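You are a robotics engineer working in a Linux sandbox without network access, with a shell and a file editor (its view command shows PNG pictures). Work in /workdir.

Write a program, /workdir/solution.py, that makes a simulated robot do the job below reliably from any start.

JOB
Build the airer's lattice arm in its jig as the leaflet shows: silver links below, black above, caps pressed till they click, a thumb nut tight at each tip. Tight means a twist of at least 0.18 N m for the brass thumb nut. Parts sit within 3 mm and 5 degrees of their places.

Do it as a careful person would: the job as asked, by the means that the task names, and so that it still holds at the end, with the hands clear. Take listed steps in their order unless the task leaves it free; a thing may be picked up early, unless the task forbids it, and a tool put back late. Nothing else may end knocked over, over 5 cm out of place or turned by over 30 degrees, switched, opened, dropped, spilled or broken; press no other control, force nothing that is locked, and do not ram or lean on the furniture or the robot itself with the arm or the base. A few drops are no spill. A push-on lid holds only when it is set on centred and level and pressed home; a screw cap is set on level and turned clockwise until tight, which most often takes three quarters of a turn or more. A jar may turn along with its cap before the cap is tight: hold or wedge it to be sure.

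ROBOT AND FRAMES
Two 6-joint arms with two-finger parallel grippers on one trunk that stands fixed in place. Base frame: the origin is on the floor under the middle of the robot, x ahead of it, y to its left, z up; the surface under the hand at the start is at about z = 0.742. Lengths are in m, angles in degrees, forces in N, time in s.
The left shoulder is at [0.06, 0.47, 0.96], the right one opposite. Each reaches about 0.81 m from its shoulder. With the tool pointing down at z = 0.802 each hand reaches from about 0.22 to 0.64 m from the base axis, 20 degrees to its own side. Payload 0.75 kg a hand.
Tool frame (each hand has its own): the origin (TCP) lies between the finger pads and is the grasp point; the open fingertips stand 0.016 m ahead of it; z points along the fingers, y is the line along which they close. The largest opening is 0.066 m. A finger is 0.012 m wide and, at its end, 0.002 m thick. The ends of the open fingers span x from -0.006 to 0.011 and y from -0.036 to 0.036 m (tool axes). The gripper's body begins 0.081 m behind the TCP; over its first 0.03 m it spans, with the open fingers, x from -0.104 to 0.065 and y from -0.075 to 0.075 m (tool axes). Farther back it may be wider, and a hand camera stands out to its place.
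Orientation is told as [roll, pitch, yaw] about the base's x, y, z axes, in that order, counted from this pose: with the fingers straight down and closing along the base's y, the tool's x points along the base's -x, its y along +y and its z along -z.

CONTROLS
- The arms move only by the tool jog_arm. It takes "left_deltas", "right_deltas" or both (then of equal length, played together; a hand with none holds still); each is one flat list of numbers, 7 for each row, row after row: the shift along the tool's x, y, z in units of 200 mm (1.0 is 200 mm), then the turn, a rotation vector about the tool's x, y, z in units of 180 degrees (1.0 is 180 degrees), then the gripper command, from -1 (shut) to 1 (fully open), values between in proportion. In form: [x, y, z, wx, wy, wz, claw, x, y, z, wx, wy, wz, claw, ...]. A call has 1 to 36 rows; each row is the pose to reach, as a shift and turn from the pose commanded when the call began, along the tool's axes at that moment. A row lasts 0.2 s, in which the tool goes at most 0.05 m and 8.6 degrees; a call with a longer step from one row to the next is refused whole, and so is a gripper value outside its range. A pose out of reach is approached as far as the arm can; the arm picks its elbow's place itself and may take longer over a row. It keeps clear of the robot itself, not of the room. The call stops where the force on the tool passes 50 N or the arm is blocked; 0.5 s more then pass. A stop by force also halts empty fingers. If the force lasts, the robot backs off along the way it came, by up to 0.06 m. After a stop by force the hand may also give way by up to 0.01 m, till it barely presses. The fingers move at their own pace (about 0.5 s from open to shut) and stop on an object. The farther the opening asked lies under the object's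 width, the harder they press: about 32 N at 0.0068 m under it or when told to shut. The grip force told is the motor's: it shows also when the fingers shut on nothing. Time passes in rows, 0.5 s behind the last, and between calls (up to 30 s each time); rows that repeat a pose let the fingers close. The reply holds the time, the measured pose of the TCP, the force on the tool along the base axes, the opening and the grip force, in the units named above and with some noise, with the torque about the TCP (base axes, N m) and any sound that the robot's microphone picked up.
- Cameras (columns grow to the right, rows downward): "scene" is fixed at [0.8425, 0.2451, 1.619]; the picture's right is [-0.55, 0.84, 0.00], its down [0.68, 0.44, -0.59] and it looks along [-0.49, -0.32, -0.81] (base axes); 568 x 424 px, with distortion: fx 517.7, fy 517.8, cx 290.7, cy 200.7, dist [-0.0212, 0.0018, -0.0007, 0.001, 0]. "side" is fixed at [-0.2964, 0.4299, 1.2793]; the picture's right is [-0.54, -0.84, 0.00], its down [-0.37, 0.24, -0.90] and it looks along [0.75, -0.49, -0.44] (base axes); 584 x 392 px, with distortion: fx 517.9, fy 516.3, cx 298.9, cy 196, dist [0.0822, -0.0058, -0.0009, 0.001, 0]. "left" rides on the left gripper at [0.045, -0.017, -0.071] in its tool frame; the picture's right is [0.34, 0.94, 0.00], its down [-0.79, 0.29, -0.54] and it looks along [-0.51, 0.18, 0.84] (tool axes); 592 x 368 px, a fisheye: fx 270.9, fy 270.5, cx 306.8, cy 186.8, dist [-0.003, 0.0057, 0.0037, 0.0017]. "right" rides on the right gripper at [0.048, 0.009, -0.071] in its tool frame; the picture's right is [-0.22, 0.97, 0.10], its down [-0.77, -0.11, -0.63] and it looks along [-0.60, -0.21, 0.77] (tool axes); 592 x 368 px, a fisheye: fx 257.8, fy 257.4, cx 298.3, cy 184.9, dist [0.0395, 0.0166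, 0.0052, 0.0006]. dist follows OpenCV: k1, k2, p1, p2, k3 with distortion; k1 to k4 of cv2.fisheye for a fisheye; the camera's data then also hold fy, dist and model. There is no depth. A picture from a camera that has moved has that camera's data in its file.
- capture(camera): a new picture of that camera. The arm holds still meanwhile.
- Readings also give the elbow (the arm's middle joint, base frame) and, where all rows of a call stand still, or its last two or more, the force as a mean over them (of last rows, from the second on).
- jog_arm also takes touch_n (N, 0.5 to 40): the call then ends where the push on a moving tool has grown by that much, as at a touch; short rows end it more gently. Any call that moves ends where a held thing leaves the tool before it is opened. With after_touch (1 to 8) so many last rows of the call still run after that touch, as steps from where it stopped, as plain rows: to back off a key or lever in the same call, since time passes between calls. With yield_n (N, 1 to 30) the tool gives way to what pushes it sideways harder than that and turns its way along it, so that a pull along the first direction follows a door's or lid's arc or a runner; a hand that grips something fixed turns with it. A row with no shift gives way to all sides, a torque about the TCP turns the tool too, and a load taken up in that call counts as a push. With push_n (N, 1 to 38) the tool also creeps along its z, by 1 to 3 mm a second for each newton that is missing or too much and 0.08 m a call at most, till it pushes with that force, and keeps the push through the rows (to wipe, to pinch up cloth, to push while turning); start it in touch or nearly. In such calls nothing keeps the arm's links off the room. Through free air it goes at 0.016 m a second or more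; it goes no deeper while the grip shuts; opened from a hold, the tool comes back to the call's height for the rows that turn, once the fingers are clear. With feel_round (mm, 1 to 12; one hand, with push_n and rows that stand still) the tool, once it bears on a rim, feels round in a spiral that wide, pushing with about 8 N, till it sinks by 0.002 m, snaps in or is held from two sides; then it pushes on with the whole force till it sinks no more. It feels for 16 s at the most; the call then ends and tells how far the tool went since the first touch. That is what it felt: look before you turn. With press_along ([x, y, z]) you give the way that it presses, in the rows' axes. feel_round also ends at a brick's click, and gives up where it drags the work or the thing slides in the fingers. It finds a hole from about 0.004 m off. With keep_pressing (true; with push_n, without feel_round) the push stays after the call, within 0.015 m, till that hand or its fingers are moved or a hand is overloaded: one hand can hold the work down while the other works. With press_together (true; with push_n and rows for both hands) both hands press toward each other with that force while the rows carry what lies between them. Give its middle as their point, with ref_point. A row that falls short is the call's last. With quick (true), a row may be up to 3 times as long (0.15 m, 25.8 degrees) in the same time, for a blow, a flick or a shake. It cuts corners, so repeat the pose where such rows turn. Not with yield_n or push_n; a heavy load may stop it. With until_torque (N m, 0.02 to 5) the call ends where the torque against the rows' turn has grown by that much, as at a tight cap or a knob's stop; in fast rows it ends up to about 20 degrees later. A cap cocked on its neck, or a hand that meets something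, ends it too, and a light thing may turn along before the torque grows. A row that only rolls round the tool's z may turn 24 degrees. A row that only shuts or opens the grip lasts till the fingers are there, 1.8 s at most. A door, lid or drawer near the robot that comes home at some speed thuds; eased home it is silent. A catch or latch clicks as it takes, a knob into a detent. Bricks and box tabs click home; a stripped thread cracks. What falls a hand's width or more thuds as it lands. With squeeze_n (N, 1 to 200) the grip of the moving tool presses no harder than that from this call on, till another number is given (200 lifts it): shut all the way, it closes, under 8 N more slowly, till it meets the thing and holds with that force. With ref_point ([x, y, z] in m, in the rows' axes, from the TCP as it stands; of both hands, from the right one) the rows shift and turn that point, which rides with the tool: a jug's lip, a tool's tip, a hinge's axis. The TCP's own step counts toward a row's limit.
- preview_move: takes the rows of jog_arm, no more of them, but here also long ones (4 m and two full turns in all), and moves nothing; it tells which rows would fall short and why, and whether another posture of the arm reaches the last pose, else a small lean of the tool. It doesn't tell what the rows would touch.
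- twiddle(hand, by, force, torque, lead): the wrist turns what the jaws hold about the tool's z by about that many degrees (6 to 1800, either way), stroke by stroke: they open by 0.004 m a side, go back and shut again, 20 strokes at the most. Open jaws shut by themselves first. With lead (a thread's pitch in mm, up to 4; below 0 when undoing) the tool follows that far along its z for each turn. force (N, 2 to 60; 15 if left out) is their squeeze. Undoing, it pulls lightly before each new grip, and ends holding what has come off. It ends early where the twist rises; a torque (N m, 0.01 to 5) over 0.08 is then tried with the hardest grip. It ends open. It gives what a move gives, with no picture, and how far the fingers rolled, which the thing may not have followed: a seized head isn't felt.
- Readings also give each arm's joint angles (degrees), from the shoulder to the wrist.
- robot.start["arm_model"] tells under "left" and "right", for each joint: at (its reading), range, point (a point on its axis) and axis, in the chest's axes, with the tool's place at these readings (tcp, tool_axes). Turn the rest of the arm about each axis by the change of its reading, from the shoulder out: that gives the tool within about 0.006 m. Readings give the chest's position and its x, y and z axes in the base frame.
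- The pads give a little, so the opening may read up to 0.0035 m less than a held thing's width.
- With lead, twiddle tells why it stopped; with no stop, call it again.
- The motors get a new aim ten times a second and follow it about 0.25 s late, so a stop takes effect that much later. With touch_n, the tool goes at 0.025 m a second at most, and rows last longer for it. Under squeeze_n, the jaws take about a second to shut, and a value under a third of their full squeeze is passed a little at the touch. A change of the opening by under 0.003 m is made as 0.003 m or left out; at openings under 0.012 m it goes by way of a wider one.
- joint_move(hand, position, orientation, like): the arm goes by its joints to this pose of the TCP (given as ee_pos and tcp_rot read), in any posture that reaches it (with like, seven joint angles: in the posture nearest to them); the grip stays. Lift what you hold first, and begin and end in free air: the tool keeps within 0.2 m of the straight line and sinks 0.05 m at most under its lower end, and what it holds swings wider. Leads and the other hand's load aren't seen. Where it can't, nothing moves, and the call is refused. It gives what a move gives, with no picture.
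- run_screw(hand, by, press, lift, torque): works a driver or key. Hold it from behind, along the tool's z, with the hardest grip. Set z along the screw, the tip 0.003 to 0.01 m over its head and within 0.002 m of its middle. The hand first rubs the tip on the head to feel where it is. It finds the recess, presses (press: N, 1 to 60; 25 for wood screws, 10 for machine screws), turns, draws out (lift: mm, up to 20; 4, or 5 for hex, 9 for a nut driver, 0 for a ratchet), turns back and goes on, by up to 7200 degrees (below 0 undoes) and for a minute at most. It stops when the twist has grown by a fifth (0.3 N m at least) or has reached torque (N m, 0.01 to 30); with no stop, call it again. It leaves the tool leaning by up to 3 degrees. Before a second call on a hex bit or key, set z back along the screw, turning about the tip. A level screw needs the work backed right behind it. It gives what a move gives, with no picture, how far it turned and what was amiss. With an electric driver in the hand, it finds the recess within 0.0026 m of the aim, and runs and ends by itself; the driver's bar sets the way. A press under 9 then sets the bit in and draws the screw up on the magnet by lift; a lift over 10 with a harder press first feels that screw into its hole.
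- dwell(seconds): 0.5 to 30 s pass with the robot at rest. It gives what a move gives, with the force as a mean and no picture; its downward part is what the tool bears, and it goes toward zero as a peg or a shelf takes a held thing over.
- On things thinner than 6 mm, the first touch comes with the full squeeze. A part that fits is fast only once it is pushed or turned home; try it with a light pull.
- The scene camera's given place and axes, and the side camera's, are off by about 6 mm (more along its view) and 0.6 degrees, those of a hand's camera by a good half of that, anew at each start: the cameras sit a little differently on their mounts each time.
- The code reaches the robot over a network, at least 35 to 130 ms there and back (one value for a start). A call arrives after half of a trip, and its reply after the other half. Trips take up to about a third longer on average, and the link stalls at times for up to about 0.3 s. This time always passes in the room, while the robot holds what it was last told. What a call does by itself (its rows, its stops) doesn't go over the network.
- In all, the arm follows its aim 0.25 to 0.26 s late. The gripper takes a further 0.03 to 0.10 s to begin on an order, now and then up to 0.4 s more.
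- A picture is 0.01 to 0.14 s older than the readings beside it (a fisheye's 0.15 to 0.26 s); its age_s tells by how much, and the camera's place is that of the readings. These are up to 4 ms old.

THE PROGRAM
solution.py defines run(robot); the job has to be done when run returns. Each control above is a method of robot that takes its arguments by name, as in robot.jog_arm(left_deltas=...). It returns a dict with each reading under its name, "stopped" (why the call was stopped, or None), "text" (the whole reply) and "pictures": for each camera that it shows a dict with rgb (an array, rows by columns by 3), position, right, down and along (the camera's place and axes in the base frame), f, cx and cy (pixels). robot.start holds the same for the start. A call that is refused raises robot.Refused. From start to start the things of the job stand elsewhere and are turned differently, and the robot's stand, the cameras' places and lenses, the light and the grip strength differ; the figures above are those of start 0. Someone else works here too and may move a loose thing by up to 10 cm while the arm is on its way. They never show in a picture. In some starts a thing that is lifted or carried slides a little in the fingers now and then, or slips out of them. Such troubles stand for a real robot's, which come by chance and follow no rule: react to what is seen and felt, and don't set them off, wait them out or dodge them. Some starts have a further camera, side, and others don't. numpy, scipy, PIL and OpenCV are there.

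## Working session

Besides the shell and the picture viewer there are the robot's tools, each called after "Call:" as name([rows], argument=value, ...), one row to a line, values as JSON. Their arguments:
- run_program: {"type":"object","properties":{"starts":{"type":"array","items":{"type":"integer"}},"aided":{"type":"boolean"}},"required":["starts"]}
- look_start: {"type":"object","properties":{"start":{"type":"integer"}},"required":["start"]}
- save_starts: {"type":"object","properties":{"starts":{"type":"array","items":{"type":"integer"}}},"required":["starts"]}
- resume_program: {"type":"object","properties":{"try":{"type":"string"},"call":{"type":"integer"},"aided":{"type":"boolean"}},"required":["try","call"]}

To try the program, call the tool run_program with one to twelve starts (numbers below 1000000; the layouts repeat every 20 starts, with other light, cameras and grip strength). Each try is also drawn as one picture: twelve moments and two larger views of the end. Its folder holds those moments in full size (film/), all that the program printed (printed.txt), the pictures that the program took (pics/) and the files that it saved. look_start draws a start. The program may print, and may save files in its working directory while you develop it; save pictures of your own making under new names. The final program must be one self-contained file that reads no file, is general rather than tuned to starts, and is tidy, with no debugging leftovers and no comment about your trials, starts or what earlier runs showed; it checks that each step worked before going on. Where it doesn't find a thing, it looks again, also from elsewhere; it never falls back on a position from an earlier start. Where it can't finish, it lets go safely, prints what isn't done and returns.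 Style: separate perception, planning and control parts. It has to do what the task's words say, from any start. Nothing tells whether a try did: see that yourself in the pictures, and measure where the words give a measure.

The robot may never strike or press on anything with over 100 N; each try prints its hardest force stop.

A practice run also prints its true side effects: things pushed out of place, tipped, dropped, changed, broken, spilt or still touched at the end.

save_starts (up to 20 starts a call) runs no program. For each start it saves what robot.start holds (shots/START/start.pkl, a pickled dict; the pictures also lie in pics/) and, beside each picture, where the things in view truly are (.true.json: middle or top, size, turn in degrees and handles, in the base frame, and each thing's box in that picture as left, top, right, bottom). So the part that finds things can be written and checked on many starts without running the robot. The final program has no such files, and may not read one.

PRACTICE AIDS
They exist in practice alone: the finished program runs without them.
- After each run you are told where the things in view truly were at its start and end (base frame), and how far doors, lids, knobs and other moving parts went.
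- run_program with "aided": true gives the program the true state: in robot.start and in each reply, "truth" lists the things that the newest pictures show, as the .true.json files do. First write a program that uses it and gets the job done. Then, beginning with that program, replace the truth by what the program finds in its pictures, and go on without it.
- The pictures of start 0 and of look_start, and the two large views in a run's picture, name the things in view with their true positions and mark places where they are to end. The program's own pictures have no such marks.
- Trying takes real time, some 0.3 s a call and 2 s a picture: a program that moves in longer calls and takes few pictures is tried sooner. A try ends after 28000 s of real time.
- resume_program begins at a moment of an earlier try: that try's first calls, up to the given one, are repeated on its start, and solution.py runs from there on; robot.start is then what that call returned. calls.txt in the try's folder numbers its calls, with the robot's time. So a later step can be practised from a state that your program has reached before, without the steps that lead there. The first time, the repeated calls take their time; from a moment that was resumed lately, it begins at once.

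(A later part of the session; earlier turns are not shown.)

```bash
cd /workdir && cat src/22_calib.py
```

```text
# =============================================================================
# Perception: the jig, and where the hands and their cameras truly are
# =============================================================================

class View:
    """A picture with the true pose of its camera and, for a hand's camera, of the tool."""

    def __init__(self, picture, camera, tool=None):
        self.picture, self.camera, self.tool = picture, camera, tool
        self.into = camera.inverse()

    def pixels(self, points):
        return self.picture.project(self.into(points))

    def shows(self, points):
        return self.picture.shows(self.pixels(points))

    def looks(self, points):
        return qualities(sample(self.picture.rgb, self.pixels(points)))

    def without(self, things):
        """A copy of the view in which the things count as hidden."""
        picture = copy.copy(self.picture)
        picture.usable = picture.usable.copy()
        for thing in things:
            for solid in thing.shape.solids:
                rim = solid.rim(GREY, 4 * MM).points
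                corners = thing.point(np.r_[rim, rim - (solid.high - solid.low) * UP])
                if self.shows(corners).any():
                    picture.cover(self.into(corners), margin=1)
        return View(picture, self.camera, self.tool)

    def edges_of(self, thing, screens=()):
        """The thing's edges, in its own frame, that this view should show."""
        edges = thing.shape.edges(thing.local(self.camera.p))
        pixels = self.pixels(thing.point(edges.points))
        apart = np.diff(np.cumsum(norm(np.diff(pixels, axis=0, prepend=0))) // 2.5, prepend=0) > 0
        edges = edges[apart & self.picture.shows(pixels)]
        points = thing.point(edges.points)
        hidden = np.zeros(len(edges), bool)
        for other in [thing, *screens]:
            if other.pose.tilt < 30 * DEG:
                hidden |= other.hides(points, self.camera.p, -0.3 * MM if other is thing else 0.8 * MM)
        return edges[~hidden]


def best_nudge(view, edges, pivot, covariance):
    """The shift and turn about the pivot that lay the edges best on the picture."""
    seen = edges.placed(view.into)
    return seek(lambda points, stage: edge_support(view.picture, seen, view.into(points), (7, 4, 2)[stage]),
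                edges.points, pivot, covariance)


def find_jig(views, level):
    """The jig's rough pose: the blue oblong with less blue all round it."""
    cell = 4 * MM
    xs, ys = np.arange(0.15, 0.8, cell), np.arange(-0.5, 0.5, cell)
    points = grid(xs, ys, [level]).reshape(len(xs), len(ys), 3)
    blue, seen = 0, 0
    for view in views:
        looks, shown = view.looks(points) @ BLUE, view.shows(points)
        if shown.any():
            blue = blue + shown * np.clip((looks - np.percentile(looks[shown], 60) - 0.2) / 0.3, 0, 1)
            seen = seen + shown
    blue = np.float32(blue / np.maximum(seen, 1))
    offsets = grid(np.arange(-45, 46) * cell, np.arange(-65, 66) * cell, [0]).reshape(91, 131, 3)
    best, pose = 0.4, None
    for yaw in np.arange(-24, 25, 2) * DEG:
        beyond = np.max((abs(offsets @ rot_z(yaw)) - JIG.half)[..., :2], -1)
        inside, around = beyond < 0, (beyond > 0) & (beyond < 0.035)
        score = cv2.filter2D(blue, -1, np.float32(inside / inside.sum() - around / around.sum()))
        if score.max() > best:
            best, pose = score.max(), Pose(points.reshape(-1, 3)[score.argmax()], rot_z(yaw))
    return pose


class Calibration:
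    """The jig's pose and scale and both arms' errors, fitted to all sightings of the jig.

    An arm's errors are the shift and tilt of its base, each joint's offset and
    gain, and the shift and tilt of its tool.  From here on, poses are in the
    jig's frame.
    """

    JIG_SPREAD = np.r_[0.02, 0.02, 0.012, 2 * DEG, 0.06]
    ARM_SPREAD = np.r_[[1 * MM] * 3, [0.25 * DEG] * 2, np.array([1, 0.6, 0.6, 3, 3, 3]) * DEG,
                       [0.004] * 6, [0.6 * MM] * 3, [0.3 * DEG] * 2]
    SCATTER = np.diag(np.repeat([0.3 * MM, 0.08 * DEG], 3) ** 2)
    ERRORS = {"left": slice(5, 27), "right": slice(27, 49)}

    def __init__(self, arms):
        self.arms, self.rough_jig = arms, Pose()
        self.mounts, self.lenses = {}, {}
        self.sightings = []
        self.x = np.zeros(49)
        self.refit()

    @property
    def scale(self):
        return 1 + self.x[4]

    @property
    def jig(self):
        return Thing(JIG, Pose(), self.scale)

    def base(self, x=None):
        """The pose of the robot's base frame."""
        x = self.x if x is None else x
        return self.rough_jig.nudged(np.r_[x[:3], 0, 0, x[3]]).inverse()

    def _errors(self, side, x):
        errors = (self.x if x is None else x)[self.ERRORS[side]]
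        shoulder = Pose(self.arms[side].shoulder)
        base = self.base(x) @ shoulder.nudged(np.r_[errors[:5], 0]) @ shoulder.inverse()
        return base, errors[5:11], 1 + errors[11:17], Pose().nudged(np.r_[errors[17:], 0])

    def tool(self, side, joints, x=None):
        """The tool's true pose at these readings of the joints."""
        base, offsets, gains, flange = self._errors(side, x)
        return base @ self.arms[side].pose(joints * gains + offsets) @ flange

    def joints(self, side, tool):
        """The readings of the joints at which the tool truly has this pose."""
        base, offsets, gains, flange = self._errors(side, None)
        return (self.arms[side].joints(base.inverse() @ tool @ flange.inverse()) - offsets) / gains

    def in_sight(self, side, points):
        """Whether points of the tool's frame are all in the picture of the hand's camera."""
        return View(self.lenses[side], self.mounts[side]).shows(points).all()

    def _in_jig(self, side, joints, seen):
        """The step from a camera's pose over the unscaled jig to the expected one, with its derivatives."""
        def miss(x):
            camera = self.tool(side, joints, x) @ self.mounts[side]
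            return seen.step_to(Pose(camera.p / (1 + x[4]), camera.R))
        return jacobian(miss, self.x, np.full(len(self.x), 1e-5))

    def _covariance(self, slide):
        """The parameters' covariance if the jig may have slid about that far on the table."""
        covariance = np.linalg.inv(self.information)
        covariance[:4, :4] += np.diag(np.array([slide, slide, 0, slide / JIG.half[1]]) ** 2)
        return covariance

    def loosen(self, slide):
        self.information = np.linalg.inv(self._covariance(slide))
        self.pull = self.information @ self.x

    def expect(self, side, joints, slide):
        """The camera's pose over the unscaled jig, and the covariance of its error."""
        camera = self.tool(side, joints) @ self.mounts[side]
        pose = Pose(camera.p / self.scale, camera.R)
        slopes = self._in_jig(side, joints, pose)[1]
        return pose, slopes @ self._covariance(slide) @ slopes.T + self.SCATTER

    def add(self, side, joints, seen, information):
        weight = np.linalg.solve(np.eye(6) + information @ self.SCATTER, information)
        self.sightings.append((side, joints, seen, weight))
        self._absorb(self.sightings[-1:])

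    def refit(self):
        """Takes all sightings in anew, starting from the present estimate."""
        self.information = np.diag(np.r_[self.JIG_SPREAD, self.ARM_SPREAD, self.ARM_SPREAD] ** -2.0)
        self.pull = np.zeros(len(self.x))
        self._absorb(self.sightings)

    def _absorb(self, sightings):
        for side, joints, seen, weight in sightings:
            miss, slopes = self._in_jig(side, joints, seen)
            self.information += slopes.T @ weight @ slopes
            self.pull += slopes.T @ weight @ (slopes @ self.x - miss)
        self.x = np.linalg.solve(self.information, self.pull)


class HandCamera:
    """Turns a hand camera's pictures into views, and calibrates itself on the way."""

    MOUNT_SPREAD = np.r_[2 * MM, 2 * MM, 5 * MM, [0.35 * DEG] * 3]
    FULL_OPENING = 0.066

    def __init__(self, side, start, calibration):
        self.side, self.calibration = side, calibration
        calibration.lenses[side] = Picture(start["pictures"][side])
        self.told_mount = calibration.arms[side].read_pose(start).inverse() @ calibration.lenses[side].told
        calibration.mounts[side] = self.told_mount
        self.finger_pictures = []
        self.whites = []

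    def view(self, data, joints, opening, things, held=None):
        """held is the thing in the fingers, with its pose in the tool's frame."""
        if opening > self.FULL_OPENING - 0.5 * MM and len(self.finger_pictures) < 5:
            self.finger_pictures.append((Picture(data), Fingers.edges(opening)))
            self._fit_mount()
        mount = self.calibration.mounts[self.side]
        picture = Picture(data, np.median(self.whites, 0) if self.whites else (1, 1, 1))
        for hull in Fingers.hulls(opening):
            picture.cover(mount.inverse()(hull))
        if held:
            things = [*things, Thing(held.shape, self.calibration.tool(self.side, joints) @ held.pose, held.scale)]
        sighted = self._sight_jig(picture, joints, things, 0) or self._sight_jig(picture, joints, things, 6 * MM)
        self.saw_jig = sighted is not None  # dbg
        camera = sighted or self.calibration.tool(self.side, joints) @ mount
        view = View(picture, camera, camera @ mount.inverse())
        if sighted and len(self.whites) < 6:
            self._note_white(View(Picture(data), camera), view)
        return view

    def _fit_mount(self):
        """Finds the camera's place on the hand from the outlines of the open fingers."""
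        steps = np.arange(-7, 7.1) * MM
        shifts = grid(steps, steps, 2.2 * steps)
        support = 0
        for picture, edges in self.finger_pictures[-3:]:
            seen = edges[::2].placed(self.told_mount.inverse())
            support = support + edge_support(picture, seen, seen.points - shifts[:, None], 3)

        def model(x):
            into = (self.told_mount @ Pose().nudged(x)).inverse()
            return [(picture, edges.placed(into)) for picture, edges in self.finger_pictures]

        fit = Fit(model, self.MOUNT_SPREAD, (4, 2), np.r_[shifts[np.argmax(support)], 0, 0, 0])
        self.calibration.mounts[self.side] = self.told_mount @ Pose().nudged(fit.x)
        self.calibration.refit()

    def _sight_jig(self, picture, joints, things, slide):
        """The camera's pose by the jig's outlines, or None if too little of them shows."""
        expected, covariance = self.calibration.expect(self.side, joints, slide)

        def scaled(pose):
            return Pose(pose.p * self.calibration.scale, pose.R)

        def visible(step):
            return View(picture, scaled(expected.nudged(step))).edges_of(self.calibration.jig, things)

        step, stages = np.zeros(6), [(4, 2)]
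        least_count, least_share = (90, 0.8) if slide else (40, 0.6)
        doubt = np.sqrt(np.trace(covariance[3:, 3:]) + np.trace(covariance[:3, :3]) / expected.p[2] ** 2)
        if doubt > 0.8 * DEG and len(visible(step)) > least_count:
            edges = visible(step)
            nudge = best_nudge(View(picture, expected), edges[::len(edges) // 120 + 1], expected.p, covariance)
            step, stages = -np.r_[rot(-nudge[3:]) @ nudge[:3], nudge[3:]], [(8, 5), (3, 2)]
        for reaches in stages:
            edges = visible(step)
            if len(edges) < least_count:
                return None
            fit = Fit(lambda x: [(picture, edges.placed(expected.nudged(x).inverse()))], covariance, reaches, step)
            step = fit.x
        self.fit = fit  # dbg
        if fit.share < least_share or step @ np.linalg.solve(covariance, step) > 60:
            return None
        unpulled = np.linalg.solve(fit.information + 1e-3 * np.linalg.inv(covariance),
                                   np.linalg.solve(fit.covariance, step))
        if slide:
            dbg('JIG SLID', step[:3] * 1e3, step[3:] / DEG)
            self.calibration.loosen(slide)
        self.calibration.add(self.side, joints, expected.nudged(unpulled), fit.information)
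        return scaled(expected.nudged(step))

    def _note_white(self, raw, view):
        """Notes the colour cast, which shows on the jig's white stripes."""
        points = np.concatenate([np.linspace(a, b, 11)[3:-3] for a, b in spans(SILVER_SEATS)])
        points = self.calibration.jig.point(points + JIG.stripe_top * UP)
        colours = sample(raw.picture.rgb, raw.pixels(points))[view.shows(points)]
        colours = colours[colours.max(1) < 240]
        if len(colours) > 3:
            self.whites.append(np.median(colours / colours.mean(1, keepdims=True), 0))
```

```bash
cd /workdir && cat src/24_things.py
```

```text
# =============================================================================
# Perception: the board and the things on it
# =============================================================================

class Board:
    """The wooden board under the jig, with the rails of its two racks."""

    USUAL = np.array([-0.165, 0.113, 0.4])
    THICKNESS = 11.2 * MM
    RAIL_HEIGHT = 13.7 * MM
    pose = Pose()

    def __init__(self, views, jig):
        self.jig, self.top = jig, JIG.ground * jig.scale
        self.table, self.rack = self.top - self.THICKNESS, self.top + self.RAIL_HEIGHT
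        chosen = [(view, view.shows(self._edges(self.USUAL).points)) for view in views]
        fit = Fit(lambda x: [(view.picture, self._edges(self.USUAL + x)[shown].placed(view.into))
                             for view, shown in chosen if shown.any()], [8 * MM] * 3, (14, 6, 2))
        self.near, self.far, self.half = self.USUAL + fit.x
        self.rails = [Prism((0.85 * self.near, y), (0.36 * self.far, y), 3 * MM, self.top, self.rack)
                      for y in self.half * np.array([-0.816, -0.713, 0.713, 0.816])]

    def _edges(self, sizes):
        near, far, half = sizes
        corners = np.c_[[far, near, near, far, far], [half, half, -half, -half, half], [self.top] * 5]
        return Edges.join([Edges.line(a, b, np.cross(unit(b - a), UP), -BLUE, 40)
                           for a, b in zip(corners, corners[1:])])

    def beyond(self, points):
        """How far points lie outside the board's edge."""
        x, y = points[..., 0], points[..., 1]
        return np.max([self.near - x, x - self.far, abs(y) - self.half], 0)

    def beyond_jig(self, points):
        return np.max(abs(points[..., :2]) - JIG.half[:2] * self.jig.scale, -1)

    def hides(self, points, eye, margin):
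        share = (self.top - points[:, 2:]) / (eye[2] - points[:, 2:])
        return (points[:, 2] < self.top - 2 * MM) & (self.beyond(points + share * (eye - points)) < margin + MM)

    @property
    def levels(self):
        """The heights of the jig's plate, the board and the table."""
        return [JIG.stripe_top * self.jig.scale, self.top, self.table]

    def level(self, points):
        return np.select([self.beyond_jig(points) < 0, self.beyond(points) < 0, True], self.levels)

    def room(self, points):
        """How clear the points are of plate, board and table; less room is needed over them than beside them."""
        over = points[:, 2] + MM - np.c_[self.levels]
        return np.maximum(over, [self.beyond_jig(points) - MM, self.beyond(points) - MM, over[2]]).min()

    def wood(self, view):
        """How the bare board looks in a view."""
        points = grid(np.arange(self.near, self.far, 0.008), np.arange(-self.half, self.half, 0.008), [self.top])
        points = points[(self.beyond_jig(points) > 0) & view.shows(points)]
        return np.median(view.looks(points), 0) if len(points) > 20 else qualities(np.array([135, 108, 73]))

    def likeness(self, shape, view):
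        """A picture of how much the view's colours are the shape's; hidden and glaring parts are undecided."""
        like = shape.likeness(qualities(view.picture.rgb), self.wood(view))
        like = np.maximum(like, UNDECIDED * (view.picture.rgb.min(2) > 200))
        return np.float32(np.where(view.picture.usable, like, UNDECIDED))


UNDECIDED = 0.4


class Sighting:
    """A thing's pose fitted to views, starting from a guess and its doubt along the given axes."""

    def __init__(self, guess, views, screens, doubt, reaches=((8, 4), (3, 2)), axes=None):
        frame = Pose(guess.middle, axes)

        def pose(x):
            return frame @ Pose().nudged(x) @ frame.inverse() @ guess.pose

        self.thing, self.step, self.count, self.share = guess, np.zeros(6), 0, 0
        for stage in reaches:
            seen = [(view, edges) for view in views if len(edges := view.edges_of(self.thing, screens))]
            if not seen:
                return
            fit = Fit(lambda x: [(view.picture, edges.placed(view.into @ pose(x), guess.scale))
                                 for view, edges in seen], doubt, stage, self.step)
            self.thing, self.step = Thing(guess.shape, pose(fit.x), guess.scale, [view for view, _ in seen]), fit.x
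        self.count, self.share = fit.count, fit.share

    @property
    def score(self):
        return self.count * self.share ** 2


def lengthwise(thing, views, screens):
    """The thing; a link is shifted along itself if its ends and joints then agree much better with the views."""
    def shifted(shift):
        return thing.at(thing.pose @ Pose((shift, 0, 0)))

    if not thing.shape.is_link:
        return thing
    sightings = {shift: Sighting(shifted(shift * MM), views, screens, spread(1.5, 0.5, 0.05, 1), ((6, 3), (2,)))
                 for shift in range(-21, 22, 3)}
    best = max(sightings.values(), key=lambda sighting: sighting.score)
    return shifted(thing.pose.inverse()(best.thing.pose.p)[0] * (best.score > 1.4 * sightings[0].score))


def glimpses(shape, view, board, level):
    """Scores and rough poses at which a view shows the shape's colour and size, the best first."""
    cell, scale = 2 * MM, board.jig.scale
    xs, ys = np.arange(-0.26, 0.14, cell), np.arange(-0.48, 0.48, cell)
    points = grid(xs, ys, [level + shape.height * scale / 2]).reshape(len(xs), len(ys), 3)
    like = sample(board.likeness(shape, view), view.pixels(points)) - UNDECIDED
    in_range = (unit(view.camera.p - points)[..., 2] > 0.55) & (board.beyond(points) < 0.06)
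    reach = int((shape.joints[-1, 0] + shape.radius) * scale / cell) + 5
    offsets = grid(*[np.arange(-reach, reach + 1) * cell] * 2).reshape(2 * reach + 1, -1, 2)
    yaws = np.arange(0, 180 if shape.is_link else 1, 3) * DEG
    scores = []
    for yaw in yaws:
        beyond = Thing(shape, Pose(R=rot_z(yaw)), scale).distance(offsets)
        inside, around = (np.float32(mask / mask.sum()) for mask in (beyond < -MM, abs(beyond - 5 * MM) < 3 * MM))
        scores.append(cv2.filter2D(like * in_range, -1, inside) - cv2.filter2D(np.maximum(like, 0), -1, around) * 0.8)
    off_board = 0.2 * shape.is_link * ramp(board.beyond(points), 0, 0.04)
    scores, turns = np.max(scores, 0) - off_board, yaws[np.argmax(scores, 0)]
    while scores.max() > 0.25:
        best = np.unravel_index(scores.argmax(), scores.shape)
        thing = Thing(shape, Pose(np.r_[points[best][:2], level], rot_z(turns[best])), scale, [view])
        yield scores.max(), thing
        scores[thing.distance(points) < 6 * MM] = 0


def along_sight(thing, level):
    """The thing on another level, where it looks the same in its first view."""
    ray = thing.middle - thing.views[0].camera.p
    return thing.at(thing.pose.shifted(ray * (level - thing.pose.p[2]) / ray[2]))


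def on_its_colour(guess, views, board):
    """The thing moved, mainly along the first view's sight, to where all views show its colour."""
    maps = [cv2.GaussianBlur(board.likeness(guess.shape, view), (0, 0), 2) for view in views]
    covariance = np.diag(spread(3, 3, 7 if guess.shape.is_link else 0.1, 3) ** 2)
    ray = unit(guess.middle - views[0].camera.p)
    covariance[:3, :3] += np.outer(ray, ray) * (15 * MM) ** 2
    step = seek(lambda points, _: sum(sample(like, view.pixels(points)).sum(-1) for like, view in zip(maps, views)),
                guess.core(), guess.middle, covariance)
    moved = guess.at(guess.pose.shifted(step[:3])).turned(rot(step[3:]))
    unrolled = rot_z(moved.pose.yaw) @ rot_y(-np.arcsin(moved.pose.R[2, 0]) * guess.shape.is_link)
    return moved.turned(unrolled @ moved.pose.R.T)


def stud_evidence(link, view):
    """How much brassier the top of the stud is than that of the pin."""
    tops = link.point([np.r_[pin.a, pin.high - depth * MM] for pin in link.shape.pins for depth in (1, 3, 5)])
    pin, stud = (view.looks(tops) @ BRASS).reshape(2, 3).mean(1)
    return (stud - pin) * view.shows(tops).all()


def bore_evidence(cap, view):
    """Positive if the end that faces the camera is the cap's foot and has a bore, or its top and has none."""
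    facing = unit(view.camera.p - cap.middle) @ cap.pose.R[:, 2]
    centre = cap.shape.height * UP * (facing > 0)
    inner, ring = (cap.point(Edges.arc(centre, radius * MM, LIGHT, 12).points) for radius in (1, 4.8))
    darkness = np.median(view.looks(ring) @ LIGHT) - np.min(view.looks(inner) @ LIGHT)
    return -facing * np.clip(darkness - 0.3, -0.3, 0.3) * (abs(facing) > 0.25 and view.shows(inner).all())


def right_way_round(thing):
    """The thing turned end over end if its views tell so."""
    if thing.shape.has_stud and sum(stud_evidence(thing, view) for view in thing.views) < 0:
        return thing.turned(rot(np.pi * thing.pose.R[:, 2]))
    if (thing.shape is CAP and sum(bore_evidence(thing, view) for view in thing.views) < 0
            or thing.shape is NUT and thing.pose.tilt > 90 * DEG):
        return thing.turned(rot(np.pi * thing.pose.R[:, 1]))
    return thing


def pinched(thing, tool):
    """The thing in the tool's frame once the fingers have centred it and lined it up."""
    pose = tool.inverse() @ thing.pose
    point = pose.inverse()(Fingers.PAD) * [thing.shape.is_link, 0, 0] + thing.shape.height * thing.scale / 2 * UP
    by_faces = abs(pose.R[1, 2]) > 0.7
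    across = unit(pose.R @ (pose.R[1] * (UP if by_faces else [not thing.shape.is_link, 1, 0])))
    lined_up = rot(np.cross(across, (0, 1, 0))) @ pose.R
    return thing.at(Pose(pose(point) * [1, 0, 1], lined_up) @ Pose(-point))


def in_hand(held, view, just_taken):
    """The held thing in the tool's frame as a view shows it.

    Shutting fingers may push it along the ground, and later it may slide any way between the pads.
    """
    tool = view.tool
    guess = held.at(tool @ held.pose)
    doubt = spread(0.3, 0.05, 0.05, 0.3) + just_taken * np.array([2 * MM, 0, 0, 0, 0, 0])
    kept = Sighting(guess, [view], (), doubt, ((8, 4), (3, 2)) if just_taken else ((2.5, 2),), rot_z(tool.yaw))
    slide = np.r_[np.array([3, 0.2, 3]) * MM, np.array([0.1, 6, 0.2]) * DEG]
    slid = Sighting(lengthwise(guess, [view], ()), [view], (), slide, ((12, 6), (4, 2)), axes=tool.R)
    dbg('track', kept.count, round(kept.share, 2), kept.step[:3] * 1e3, '| slid', slid.count, round(slid.share, 2), slid.step[:3] * 1e3, slid.step[3:] / DEG, 'SLID' * bool(slid.score > 1.6 * kept.score))
    best = slid if slid.score > 1.6 * kept.score else kept
    return held.at(tool.inverse() @ best.thing.pose)


class Bench:
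    """What is known of the kit: which things lie loose, and which sit in the arm."""

    KIT = {LONG_SILVER: 2, SHORT_SILVER: 2, LONG_BLACK: 2, SHORT_BLACK: 2, CAP: 8, NUT: 2}

    def __init__(self, board):
        self.board, self.loose, self.fitted = board, [], {}

    @property
    def things(self):
        return [*self.loose, *self.fitted.values()]

    def others(self, thing):
        return [other for other in self.things if other is not thing]

    def screens(self, thing=None):
        """All that may hide a thing from a camera."""
        return [self.board, *self.others(thing)]

    def missing(self, shape):
        return self.KIT[shape] - sum(thing.shape is shape for thing in self.things)

    def is_buried(self, thing):
        cores = np.concatenate([other.core() for other in self.things])
        return np.any((thing.distance(cores) < 0) & (thing.local(cores)[:, 2] > thing.shape.height))

    def forget(self, thing):
        self.loose = [other for other in self.loose if other is not thing]
        self.fitted = {step: other for step, other in self.fitted.items() if other is not thing}

    def masked(self, view, shape, thing=None):
        """The view without the other known things, but for the links that a cap or nut may stand on."""
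        return view.without([other for other in self.others(thing) if shape.is_link or not other.shape.is_link])

    def leads(self, shape, view):
        """Where a view shows the shape's colour apart from the known things."""
        return glimpses(shape, self.masked(view, shape), self.board,
                        self.board.rack if shape.is_link else self.board.top)

    def colour_share(self, thing, view):
        """How much of the thing's colour a view shows in its place."""
        like = self.board.likeness(thing.shape, self.masked(view, thing.shape, thing))
        return sample(like, view.pixels(thing.core())).mean()

    def note_level_things(self, shape, views):
        """Notes the things that the first view shows lying level on the rack, the board or the table."""
        for _, lead in itertools.islice(self.leads(shape, views[0]), self.missing(shape) + 2):
            if not self.missing(shape):
                return
            guesses = [lead] if shape.is_link else [
                guess for guess in (lead, along_sight(lead, self.board.table))
                if abs(self.board.level(guess.middle + grid([-3 * MM, 3 * MM], [0], [0])) - guess.bottom).min() < MM]
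            sightings = [Sighting(guess, views, self.screens(), spread(4, 1 if shape.is_link else 0.4, 0.1, 4))
                         for guess in guesses]
            best = max(sightings, key=lambda sighting: sighting.score, default=None)
            dbg('lead', shape.name, ps(lead.pose), round(_, 2), [(s.count, round(s.share, 2), len(s.thing.views), ps(s.thing.pose)) for s in sightings])
            if best and best.share > 0.78 and best.count > 15 and self.colour_share(best.thing, views[0]) > 0.6:
                self.loose.append(right_way_round(best.thing))

    def identify(self, guess, views):
        """Notes the thing near the guess, however it lies, if close views show it."""
        shape, screens = guess.shape, self.screens()
        rough = on_its_colour(guess, [self.masked(view, shape) for view in views], self.board)
        if shape.is_link:
            def sight(start):
                return Sighting(start, views, screens, spread(2, 3, 3, 2) * [1, 1, 1, 3, 1, 1], axes=start.pose.R)

            sightings = [sight(lengthwise(sight(start).thing, views, screens)) for start in (guess, rough)]
        else:
            turns = grid([0], [0]), grid(np.arange(0, 360, 40), [50]), grid(np.arange(0, 180, 30), [90])
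            sightings = [Sighting(rough.turned(rot_z(azimuth) @ rot_y(tilt)), views, screens, spread(2, 2, 12, 12),
                                  ((5, 3), (3,), (2,))) for azimuth, tilt in np.concatenate(turns) * DEG]
        best = max(sightings, key=lambda sighting: sighting.score)
        level = self._levelled(best.thing, views)
        dbg('identify', shape.name, [(s.count, round(s.share, 2), ps(s.thing.pose)) for s in (sightings[0], best, level)])
        upright_cap = shape is CAP and np.sin(best.thing.pose.tilt) < 0.5
        if upright_cap or level.score > (0.85 if shape.is_link else 0.7) * best.score:
            best = level
        colour = np.mean([self.colour_share(best.thing, view) for view in views])
        dbg('  colour', round(colour, 2), ps(right_way_round(best.thing).pose))
        if best.share > 0.5 and best.count > 30 and colour > 0.45:
            self.loose.append(right_way_round(best.thing))

    def _levelled(self, thing, views):
        """A sighting of the thing as lying level, and on the ground if that is near."""
        level = thing.turned(rot_z(thing.pose.yaw) @ thing.pose.R.T)
        drop = level.bottom - self.board.level(level.middle)
        grounded = abs(drop) < 3 * MM
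        return Sighting(level.at(level.pose.raised(-drop * grounded)), views, self.screens(),
                        spread(1, 0.4 if grounded else 2, 0.1, 1), ((3, 2),))

    def confirm(self, thing, view):
        """Whether a new view shows the thing as it was; its pose is then made to agree with that view."""
        screens = self.screens(thing)
        guess = lengthwise(thing, [view], screens)
        in_all = Sighting(guess, thing.views + [view], screens, spread(1, 0.3, 0.2, 1), ((4, 2), (2,))).thing
        in_last = Sighting(in_all, [view], screens, spread(1.5, 0.05, 0.05, 1), ((6, 3), (2,)))
        dbg('confirm', thing.shape.name, in_last.count, round(in_last.share, 2), (in_all.pose.p - thing.pose.p) * 1e3, in_last.step[:3] * 1e3, in_last.step[3:] / DEG, round(self.colour_share(thing, view), 2))
        if in_last.share < 0.45 or self.colour_share(thing, view) < 0.35:
            self.forget(thing)
            return False
        found = in_all.at(in_last.thing.pose)
        thing.pose, thing.views = right_way_round(found).pose, found.views
        return thing.pose is found.pose

    def seated(self, goal, views):
        """The link in its seat as the views show it, or None if they don't."""
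        free = Sighting(goal, views, self.screens(), spread(1.5, 1.5, 1, 1.5))
        level = Sighting(goal, views, self.screens(), spread(1.5, 0.1, 0.05, 1.5))
        dbg('SEATED', *[(s.count, round(s.share, 2), s.step[:3] * 1e3, s.step[3:] / DEG) for s in (free, level)])
        if free.share > 0.55 and free.thing.sits_in(goal) and right_way_round(level.thing) is level.thing:
            return level.thing
        return None

    def review(self, view):
        """Forgets the loose things and the links that a view should show and doesn't."""
        for thing in self.loose + [link for link in self.fitted.values() if link.shape.is_link]:
            in_view = unit(view.camera.p - thing.middle)[2] > 0.55 and view.shows(thing.core()).any()
            if in_view and self.colour_share(thing, view) < 0.2:
                dbg('GONE', thing.shape.name, ps(thing.pose), thing in self.fitted.values())
                self.forget(thing)
```

```bash
cd /workdir && cat src/30_plan.py
```

```text
# =============================================================================
# Planning
# =============================================================================

CRUISE = 52 * MM

# The leaflet's steps: each thing and the crossings that it is to sit on.
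Step = namedtuple("Step", "shape crossings")
LEAFLET = [*map(Step, [LONG_SILVER, LONG_SILVER, SHORT_SILVER, SHORT_SILVER], SILVER_SEATS),
           *map(Step, [LONG_BLACK, LONG_BLACK, SHORT_BLACK, SHORT_BLACK], BLACK_SEATS),
           *(Step(CAP, (pivot,)) for pivot in sorted(PIVOTS, key=lambda pivot: (-pivot[1], -pivot[0]))),
           *(Step(NUT, (tip,)) for tip in TIPS)]


def pointing(position, heading, lean):
    """The tool with its fingers down, their tips leaning toward the heading and its camera behind."""
    return Pose(position, rot_z(heading) @ rot_y(np.pi - lean))


def mirrored(side, x, y, z, heading, lean):
    """A pose that is given for the left hand, with angles in degrees, for either hand."""
    sign = 1 if side == "left" else -1
    return pointing((x, sign * y, z), sign * heading * DEG, lean * DEG)


def pinch(point, heading, lean, depth):
    """The tool with the point between its pads and its fingertips' lowest corner depth below that."""
    behind = (depth - (Fingers.FRONT - Fingers.PAD[0]) * abs(np.sin(lean))) / np.cos(lean)
    return pointing(point, heading, lean) @ Pose((-Fingers.PAD[0], 0, behind - Fingers.END))


def above(tool, way=UP):
    """The tool drawn up till its fingertips clear all that is on the bench."""
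    return tool.shifted(way * max(0, CRUISE - tool(Fingers.END * UP)[2]) / way[2])


def off_ground(tool, opening, board):
    """The tool raised as far as its fingertips would be in the ground."""
    tips = tool(Fingers.outline(opening))
    return tool.raised(max(0, np.max(board.level(tips) - tips[:, 2])))


def seat(step, bench):
    """The thing as it is to sit in the arm, on the joints of the links that are there already."""
    shape, scale, places = step.shape, bench.board.jig.scale, []
    for crossing in step.crossings:
        below = [joint for link in bench.fitted.values() for joint in link.joints
                 if norm((joint - node(crossing) * scale)[:2]) < 5 * MM]
        places.append(np.mean(below or [node(crossing) * scale], 0)[:2])
    height = JIG.seat
    if not isinstance(shape, SilverLink):
        height += SilverLink.washer_top + (0 if shape.is_link else BlackLink.height)
    yaw = np.arctan2(*(places[-1] - places[0])[::-1])
    return Thing(shape, Pose(np.r_[np.mean(places, 0), height * scale], rot_z(yaw)), scale)


class Obstacles:
    """All that stands on the bench, for telling how much room there is."""

    def __init__(self, board, things):
        self.board = board
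        solids = board.rails + [solid for thing in [board.jig, *things] for solid in thing.solids()]
        self.a, self.b, self.radius, self.low, self.high = (np.array([getattr(solid, name) for solid in solids])
                                                            for name in ("a", "b", "radius", "low", "high"))

    def room(self, points, beneath=False):
        """The least distance of the points from any solid: beside it, over it or, if that is allowed, beneath it."""
        heights = points[:, None, 2]
        beside = segment_distance(points[:, None, :2], self.a, self.b) - self.radius
        return np.max([beside, heights - self.high, self.low - heights][:2 + beneath], 0).min()

    def entry(self, goal):
        """How far above a goal a thing has to be lined up with it."""
        under = goal.distance((self.a + self.b) / 2) < 0
        return np.max(self.high[under] - goal.bottom, initial=4 * MM)


# A hand takes a thing and sets it down.  The grip is the tool's pose in the
# thing's frame; start and goal are the thing before and after.  The hand may
# come down and lift a little aside, to reach under a link.
Move = namedtuple("Move", "cost side grip thing start goal aside", defaults=[np.zeros(3)])
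NO_MOVE = Move(np.inf, None, None, None, None, None)


def cheapest(moves):
    return sorted((move for move in moves if move.cost < np.inf), key=lambda move: move.cost)


class Planner:
    """Chooses things, hands and grips."""

    LEANS = np.arange(0, 36, 5) * DEG
    SWINGS = np.arange(-30, 41, 10) * DEG
    FAIR_COST = 9
    PLATFORM_EDGE = np.array([0.175, np.inf, 0.835])

    def __init__(self, calibration):
        self.calibration = calibration
        self.setbacks = []

    @staticmethod
    def opening(thing):
        return thing.width + 10 * MM

    def strain(self, side, tool):
        """How awkward a pose is for an arm; infinite if it can't work there.

        Nearness to the robot's own platform counts, and so do setbacks that the hand has had in much the same pose.
        """
        joints = self.calibration.joints(side, tool.raised(0.03))
        _, _, elbow, twist, pitch, roll = abs(joints) / DEG
        if elbow < 36 or twist > 100 or not 15 < pitch < 105 or roll > 165:
            return np.inf
        hand = self.calibration.arms[side].pose(joints).raised(-0.03)(Fingers.ENVELOPE)
        room = (hand - self.PLATFORM_EDGE).max(1).min()
        if room < 2 * MM:
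            return np.inf
        setbacks = sum(other == side and norm((pose.p - tool.p)[:2]) < 0.025 and np.sum(pose.R * tool.R) > 2.93
                       for other, pose in self.setbacks)
        return 1.5 * setbacks ** 3 + np.sum(np.square(
            [max(0, 65 - elbow) / 15, roll / 130, twist / 60, max(0, 14 * MM - room) / (3 * MM)]))

    def lookout(self, point, side):
        """The hand and pose for a look at all that is near a point."""
        poses = [(hand, pointing(np.r_[point[:2], 0.15], heading, -10 * DEG) @ Pose((0.02, 0, 0)))
                 for hand in SIDES for heading in np.arange(-120, 121, 30) * DEG]
        poses += [(hand, mirrored(hand, -0.08, abs(point[1]), 0.16, 0, 0)) for hand in SIDES]
        return min(poses, key=lambda pose: min(99, self.strain(*pose)) + (pose[0] != side)
                   + 40 * norm((pose[1].p - point)[:2]))

    def viewpoint(self, thing, side, taken):
        """The hand and pose for a close look at a thing: first from above, then from other sides."""
        point, distance = thing.middle, 0.085 if thing.shape.is_link else 0.06
        options = []
        for hand, heading, lean in itertools.product(SIDES, np.arange(0, 360, 20) * DEG, self.LEANS[::2]):
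            tool = pointing(point, heading, lean) @ Pose((-0.008, 0, -distance))
            tool = above(tool, -tool.R[:, 2])
            ray = unit(point - tool(self.calibration.mounts[hand].p))
            gain = min((min(0.8, norm(ray - unit(point - view.camera.p))) for view in taken), default=-norm(ray + UP))
            end_on = abs(ray @ thing.pose.R[:, 0]) * thing.shape.is_link
            options.append((self.strain(hand, tool) + (hand != side) - 8 * gain + 5 * end_on, hand, tool))
        cost, hand, tool = min(options, key=lambda option: option[0])
        return (hand, tool) if cost < np.inf else None

    def grips(self, side, thing):
        """The ways to take a thing, as a cost and the tool's pose in the thing's frame."""
        shape, scale = thing.shape, thing.scale
        middle = shape.height * scale / 2
        if shape is NUT:
            return [(0, pinch(middle * UP, 0, 0, middle - 3.5 * MM))]
        if shape is CAP:
            return [((lean / (15 * DEG)) ** 2 + rise / MM, pinch(middle * UP, 0, lean, middle - 2.5 * MM - rise))
                    for lean, rise in grid([*self.LEANS, -10 * DEG, -20 * DEG], [0, 3 * MM])]
        grips, end = [], shape.joints[-1, 0] * scale
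        for inset, heading, lean in grid(np.arange(15, 61, 5) * MM, [0, np.pi][:1 + shape.has_stud], self.LEANS):
            point = ((inset * scale - end) * np.cos(heading), 0, middle)
            grip = pinch(point, heading, lean, middle + 3 * MM + 3 * MM * np.sin(lean))
            near_end = grip.inverse()([(-(end + 11 * MM) * np.cos(heading), 0, middle)])
            cost = (lean / (20 * DEG)) ** 2 + ((inset - 37 * MM) / (15 * MM)) ** 2
            grips.append((cost + 4 * (not self.calibration.in_sight(side, near_end)), grip))
        return grips

    def crowding(self, tool, thing, obstacles, beneath=False):
        """A cost for the want of room for a hand at a thing.  At a link, the ground may lift the hand a little."""
        fingers, body = tool(Fingers.outline(self.opening(thing))), tool(Fingers.BODY) - 10 * MM * UP
        points = np.r_[fingers, body]
        room = min(obstacles.room(points, beneath),
                   3 * obstacles.board.room(points + 6.5 * MM * UP * thing.shape.is_link))
        return (max(0, 4 * MM - room) / (1.5 * MM)) ** 2

    def stance(self, side, grip, options, obstacles):
        """The best of several poses of a thing for a hand to hold it in, and its cost."""
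        best = np.inf, None
        strains = [self.strain(side, option.pose @ grip) for option in options]
        for index in np.argsort(strains):
            if strains[index] >= best[0]:
                break
            cost = strains[index] + self.crowding(options[index].pose @ grip, options[index], obstacles)
            if cost < best[0]:
                best = cost, options[index]
        return best

    def holds(self, thing, obstacles, grips=None):
        """All the ways in which a hand can hold a thing where it is, the best first."""
        moves, alikes = [], thing.alikes()
        for side in SIDES:
            for cost, grip in grips or self.grips(side, thing):
                more, start = self.stance(side, grip, alikes, obstacles)
                moves.append(Move(cost + more, side, grip, thing, start, start))
        return cheapest(moves)

    def stamps(self, cap, bench):
        """The ways to set the corner of the shut fingertips on a cap's top, the best first."""
        top = CAP.height * cap.scale * UP
        grips = [((lean / (15 * DEG)) ** 2, pointing(top, 0, lean) @ Pose(-Fingers.CORNER)) for lean in self.LEANS[1:]]
        return self.holds(cap, Obstacles(bench.board, bench.others(cap)), grips)

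    def transfer(self, holds, goals, obstacles):
        """The best move with one of the holds to one of the goals."""
        best = NO_MOVE
        for hold in holds:
            if hold.cost < best.cost:
                more, goal = self.stance(hold.side, hold.grip, goals, obstacles)
                if hold.cost + more < best.cost:
                    best = hold._replace(cost=hold.cost + more, goal=goal)
        return best

    def free_spots(self, thing, obstacles, count):
        """Level places with room for the thing where both arms reach well, the best first."""
        board, base = obstacles.board, self.calibration.base()
        yaws = np.arange(0, 360, 15) * DEG if thing.shape.is_link else [0]
        spots = grid(np.arange(board.near, 0.03, 0.008), np.arange(-0.2, 0.2, 0.012), yaws)
        rim = thing.shape.body.rim(GREY, 6 * MM).points * thing.scale
        rims = np.array([Pose((x, y, board.top), rot_z(yaw))(rim) for x, y, yaw in spots])
        from_jig = board.beyond_jig(rims)
        from_step = np.minimum(-board.beyond(rims).max(1) / 2, np.maximum(from_jig.min(1), -from_jig.max(1)))
        level = from_step > (3 if thing.shape.is_link else 12) * MM
        spots, rims = spots[level], rims[level]
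        room = np.array([obstacles.room(points) for points in rims])
        reach = np.max([norm(spots[:, :2] - base(arm.shoulder)[:2]) for arm in self.calibration.arms.values()], 0)
        crowding = (np.maximum(0, 14 * MM - room) / (4 * MM)) ** 2
        rank = crowding + np.maximum(0, reach - 0.56) / 0.03 + np.random.default_rng(0).random(len(spots))
        for index in [index for index in np.argsort(rank) if room[index] > 3 * MM][:count]:
            x, y, yaw = spots[index]
            height = board.level(spots[index]) - thing.shape.foot * thing.scale
            yield crowding[index], thing.at(Pose((x, y, height), rot_z(yaw)))

    def relay(self, holds, goal, obstacles):
        """The best move to a free spot from which a hand can take the thing on to the goal."""
        onward, best = self.holds(goal, obstacles)[:40], NO_MOVE
        for cost, spot in self.free_spots(goal, obstacles, 80):
            cost += self.transfer(onward, spot.alikes(), obstacles).cost
            if cost < best.cost:
                first = self.transfer(holds[:40], spot.alikes(), obstacles)
                if cost + first.cost < best.cost:
                    best = first._replace(cost=cost + first.cost)
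        return best

    def odd_holds(self, thing, bench, obstacles):
        """The ways to hold a cap or nut however it lies: across it, or a cap by its faces."""
        headings = np.arctan2(*thing.pose.R[1::-1, 2]) + np.arange(0, 360, 15) * DEG
        for heading, lean, slide in grid(headings, self.SWINGS, [0, 12 * MM]):
            tool, aside = pointing(thing.middle, heading, lean) @ Pose(-Fingers.PAD), -slide * rot_z(heading)[:, 0]
            slant = abs(tool.R[:, 1] @ thing.pose.R[:, 2])
            if slant < 0.2 or slant > 0.98 and thing.shape is CAP:
                cost = (self.crowding(tool.shifted(aside), thing, obstacles) + self.crowding(tool, thing, obstacles, True)
                        + 20 * bench.is_buried(thing.at(thing.pose.shifted(aside)))
                        + (lean / (40 * DEG)) ** 2 + slide / (4 * MM))
                for side in SIDES:
                    yield Move(cost + self.strain(side, tool), side, thing.pose.inverse() @ tool, *[thing] * 3, aside)

    def swings(self, hold):
        """The hold with swings of the hand that turn the thing toward upright, or from its head onto its side."""
        thing = hold.thing
        for lean in self.SWINGS:
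            turned = thing.turned(pointing(UP, 0, lean).R @ (thing.pose @ hold.grip).R.T)
            left = turned.pose.tilt - (thing.pose.tilt > 135 * DEG) * np.pi / 2
            cost = min((left / (10 * DEG)) ** 2, 20) + (lean / (40 * DEG)) ** 2
            yield hold._replace(cost=hold.cost + cost, goal=turned)

    def rescue(self, thing, bench, obstacles):
        """The best move that sets a toppled or hemmed-in cap or nut on a free spot, as upright as may be."""
        best, holds = NO_MOVE, cheapest(self.odd_holds(thing, bench, obstacles))
        swings = cheapest(swing for hold in holds for swing in self.swings(hold))[:16]
        for (cost, spot), swing in itertools.product(self.free_spots(thing, obstacles, 24), swings):
            if cost + swing.cost < best.cost:
                shift = np.r_[(spot.middle - swing.goal.middle)[:2], spot.bottom - swing.goal.bottom]
                goal = swing.goal.at(swing.goal.pose.shifted(shift))
                may_roll = goal.pose.tilt > 45 * DEG
                goals = [turned for heading in range(0, 360, 18) for turned in [goal.turned(rot_z(heading * DEG))]
                         if not may_roll or abs(turned.pose.R[1, 2]) < 0.25]
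                move = self.transfer([swing._replace(cost=cost + swing.cost)], goals, obstacles)
                best = min(best, move, key=lambda move: move.cost)
        return best

    def next_move(self, goal, bench):
        """The best move toward having a loose thing at the goal.

        Toppled and hemmed-in caps and nuts are seen to first, and caps are used from left to right.
        """
        things = sorted((thing for thing in bench.loose if thing.shape is goal.shape), key=lambda t: -t.middle[1])
        in_place, is_link, choices = [thing for thing in things if thing.sits_in(goal)], goal.shape.is_link, []
        for rank, thing in enumerate(in_place or things):
            obstacles, buried = Obstacles(bench.board, bench.others(thing)), 20 * bench.is_buried(thing)
            holds = self.holds(thing, obstacles) if is_link or thing.pose.tilt < 20 * DEG else []
            cost = (holds or [NO_MOVE])[0].cost + buried
            if cost > self.FAIR_COST and not (is_link or in_place):
                if (move := self.rescue(thing, bench, obstacles)).cost < cost:
                    return move
            extra = buried + 1.5 * rank * (not is_link)
            choices.append(([hold._replace(cost=hold.cost + extra) for hold in holds], obstacles))
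        moves = cheapest(self.transfer(holds, goal.alikes(), obstacles) for holds, obstacles in choices)
        if not moves or moves[0].cost > self.FAIR_COST:
            relays = [self.relay(holds, goal, obstacles) for holds, obstacles in choices[:2]]
            moves = cheapest(moves + [relay._replace(cost=relay.cost + 5) for relay in relays])
        if not moves:
            raise Failed(f"no {goal.shape.name} was found within reach")
        return moves[0]
```

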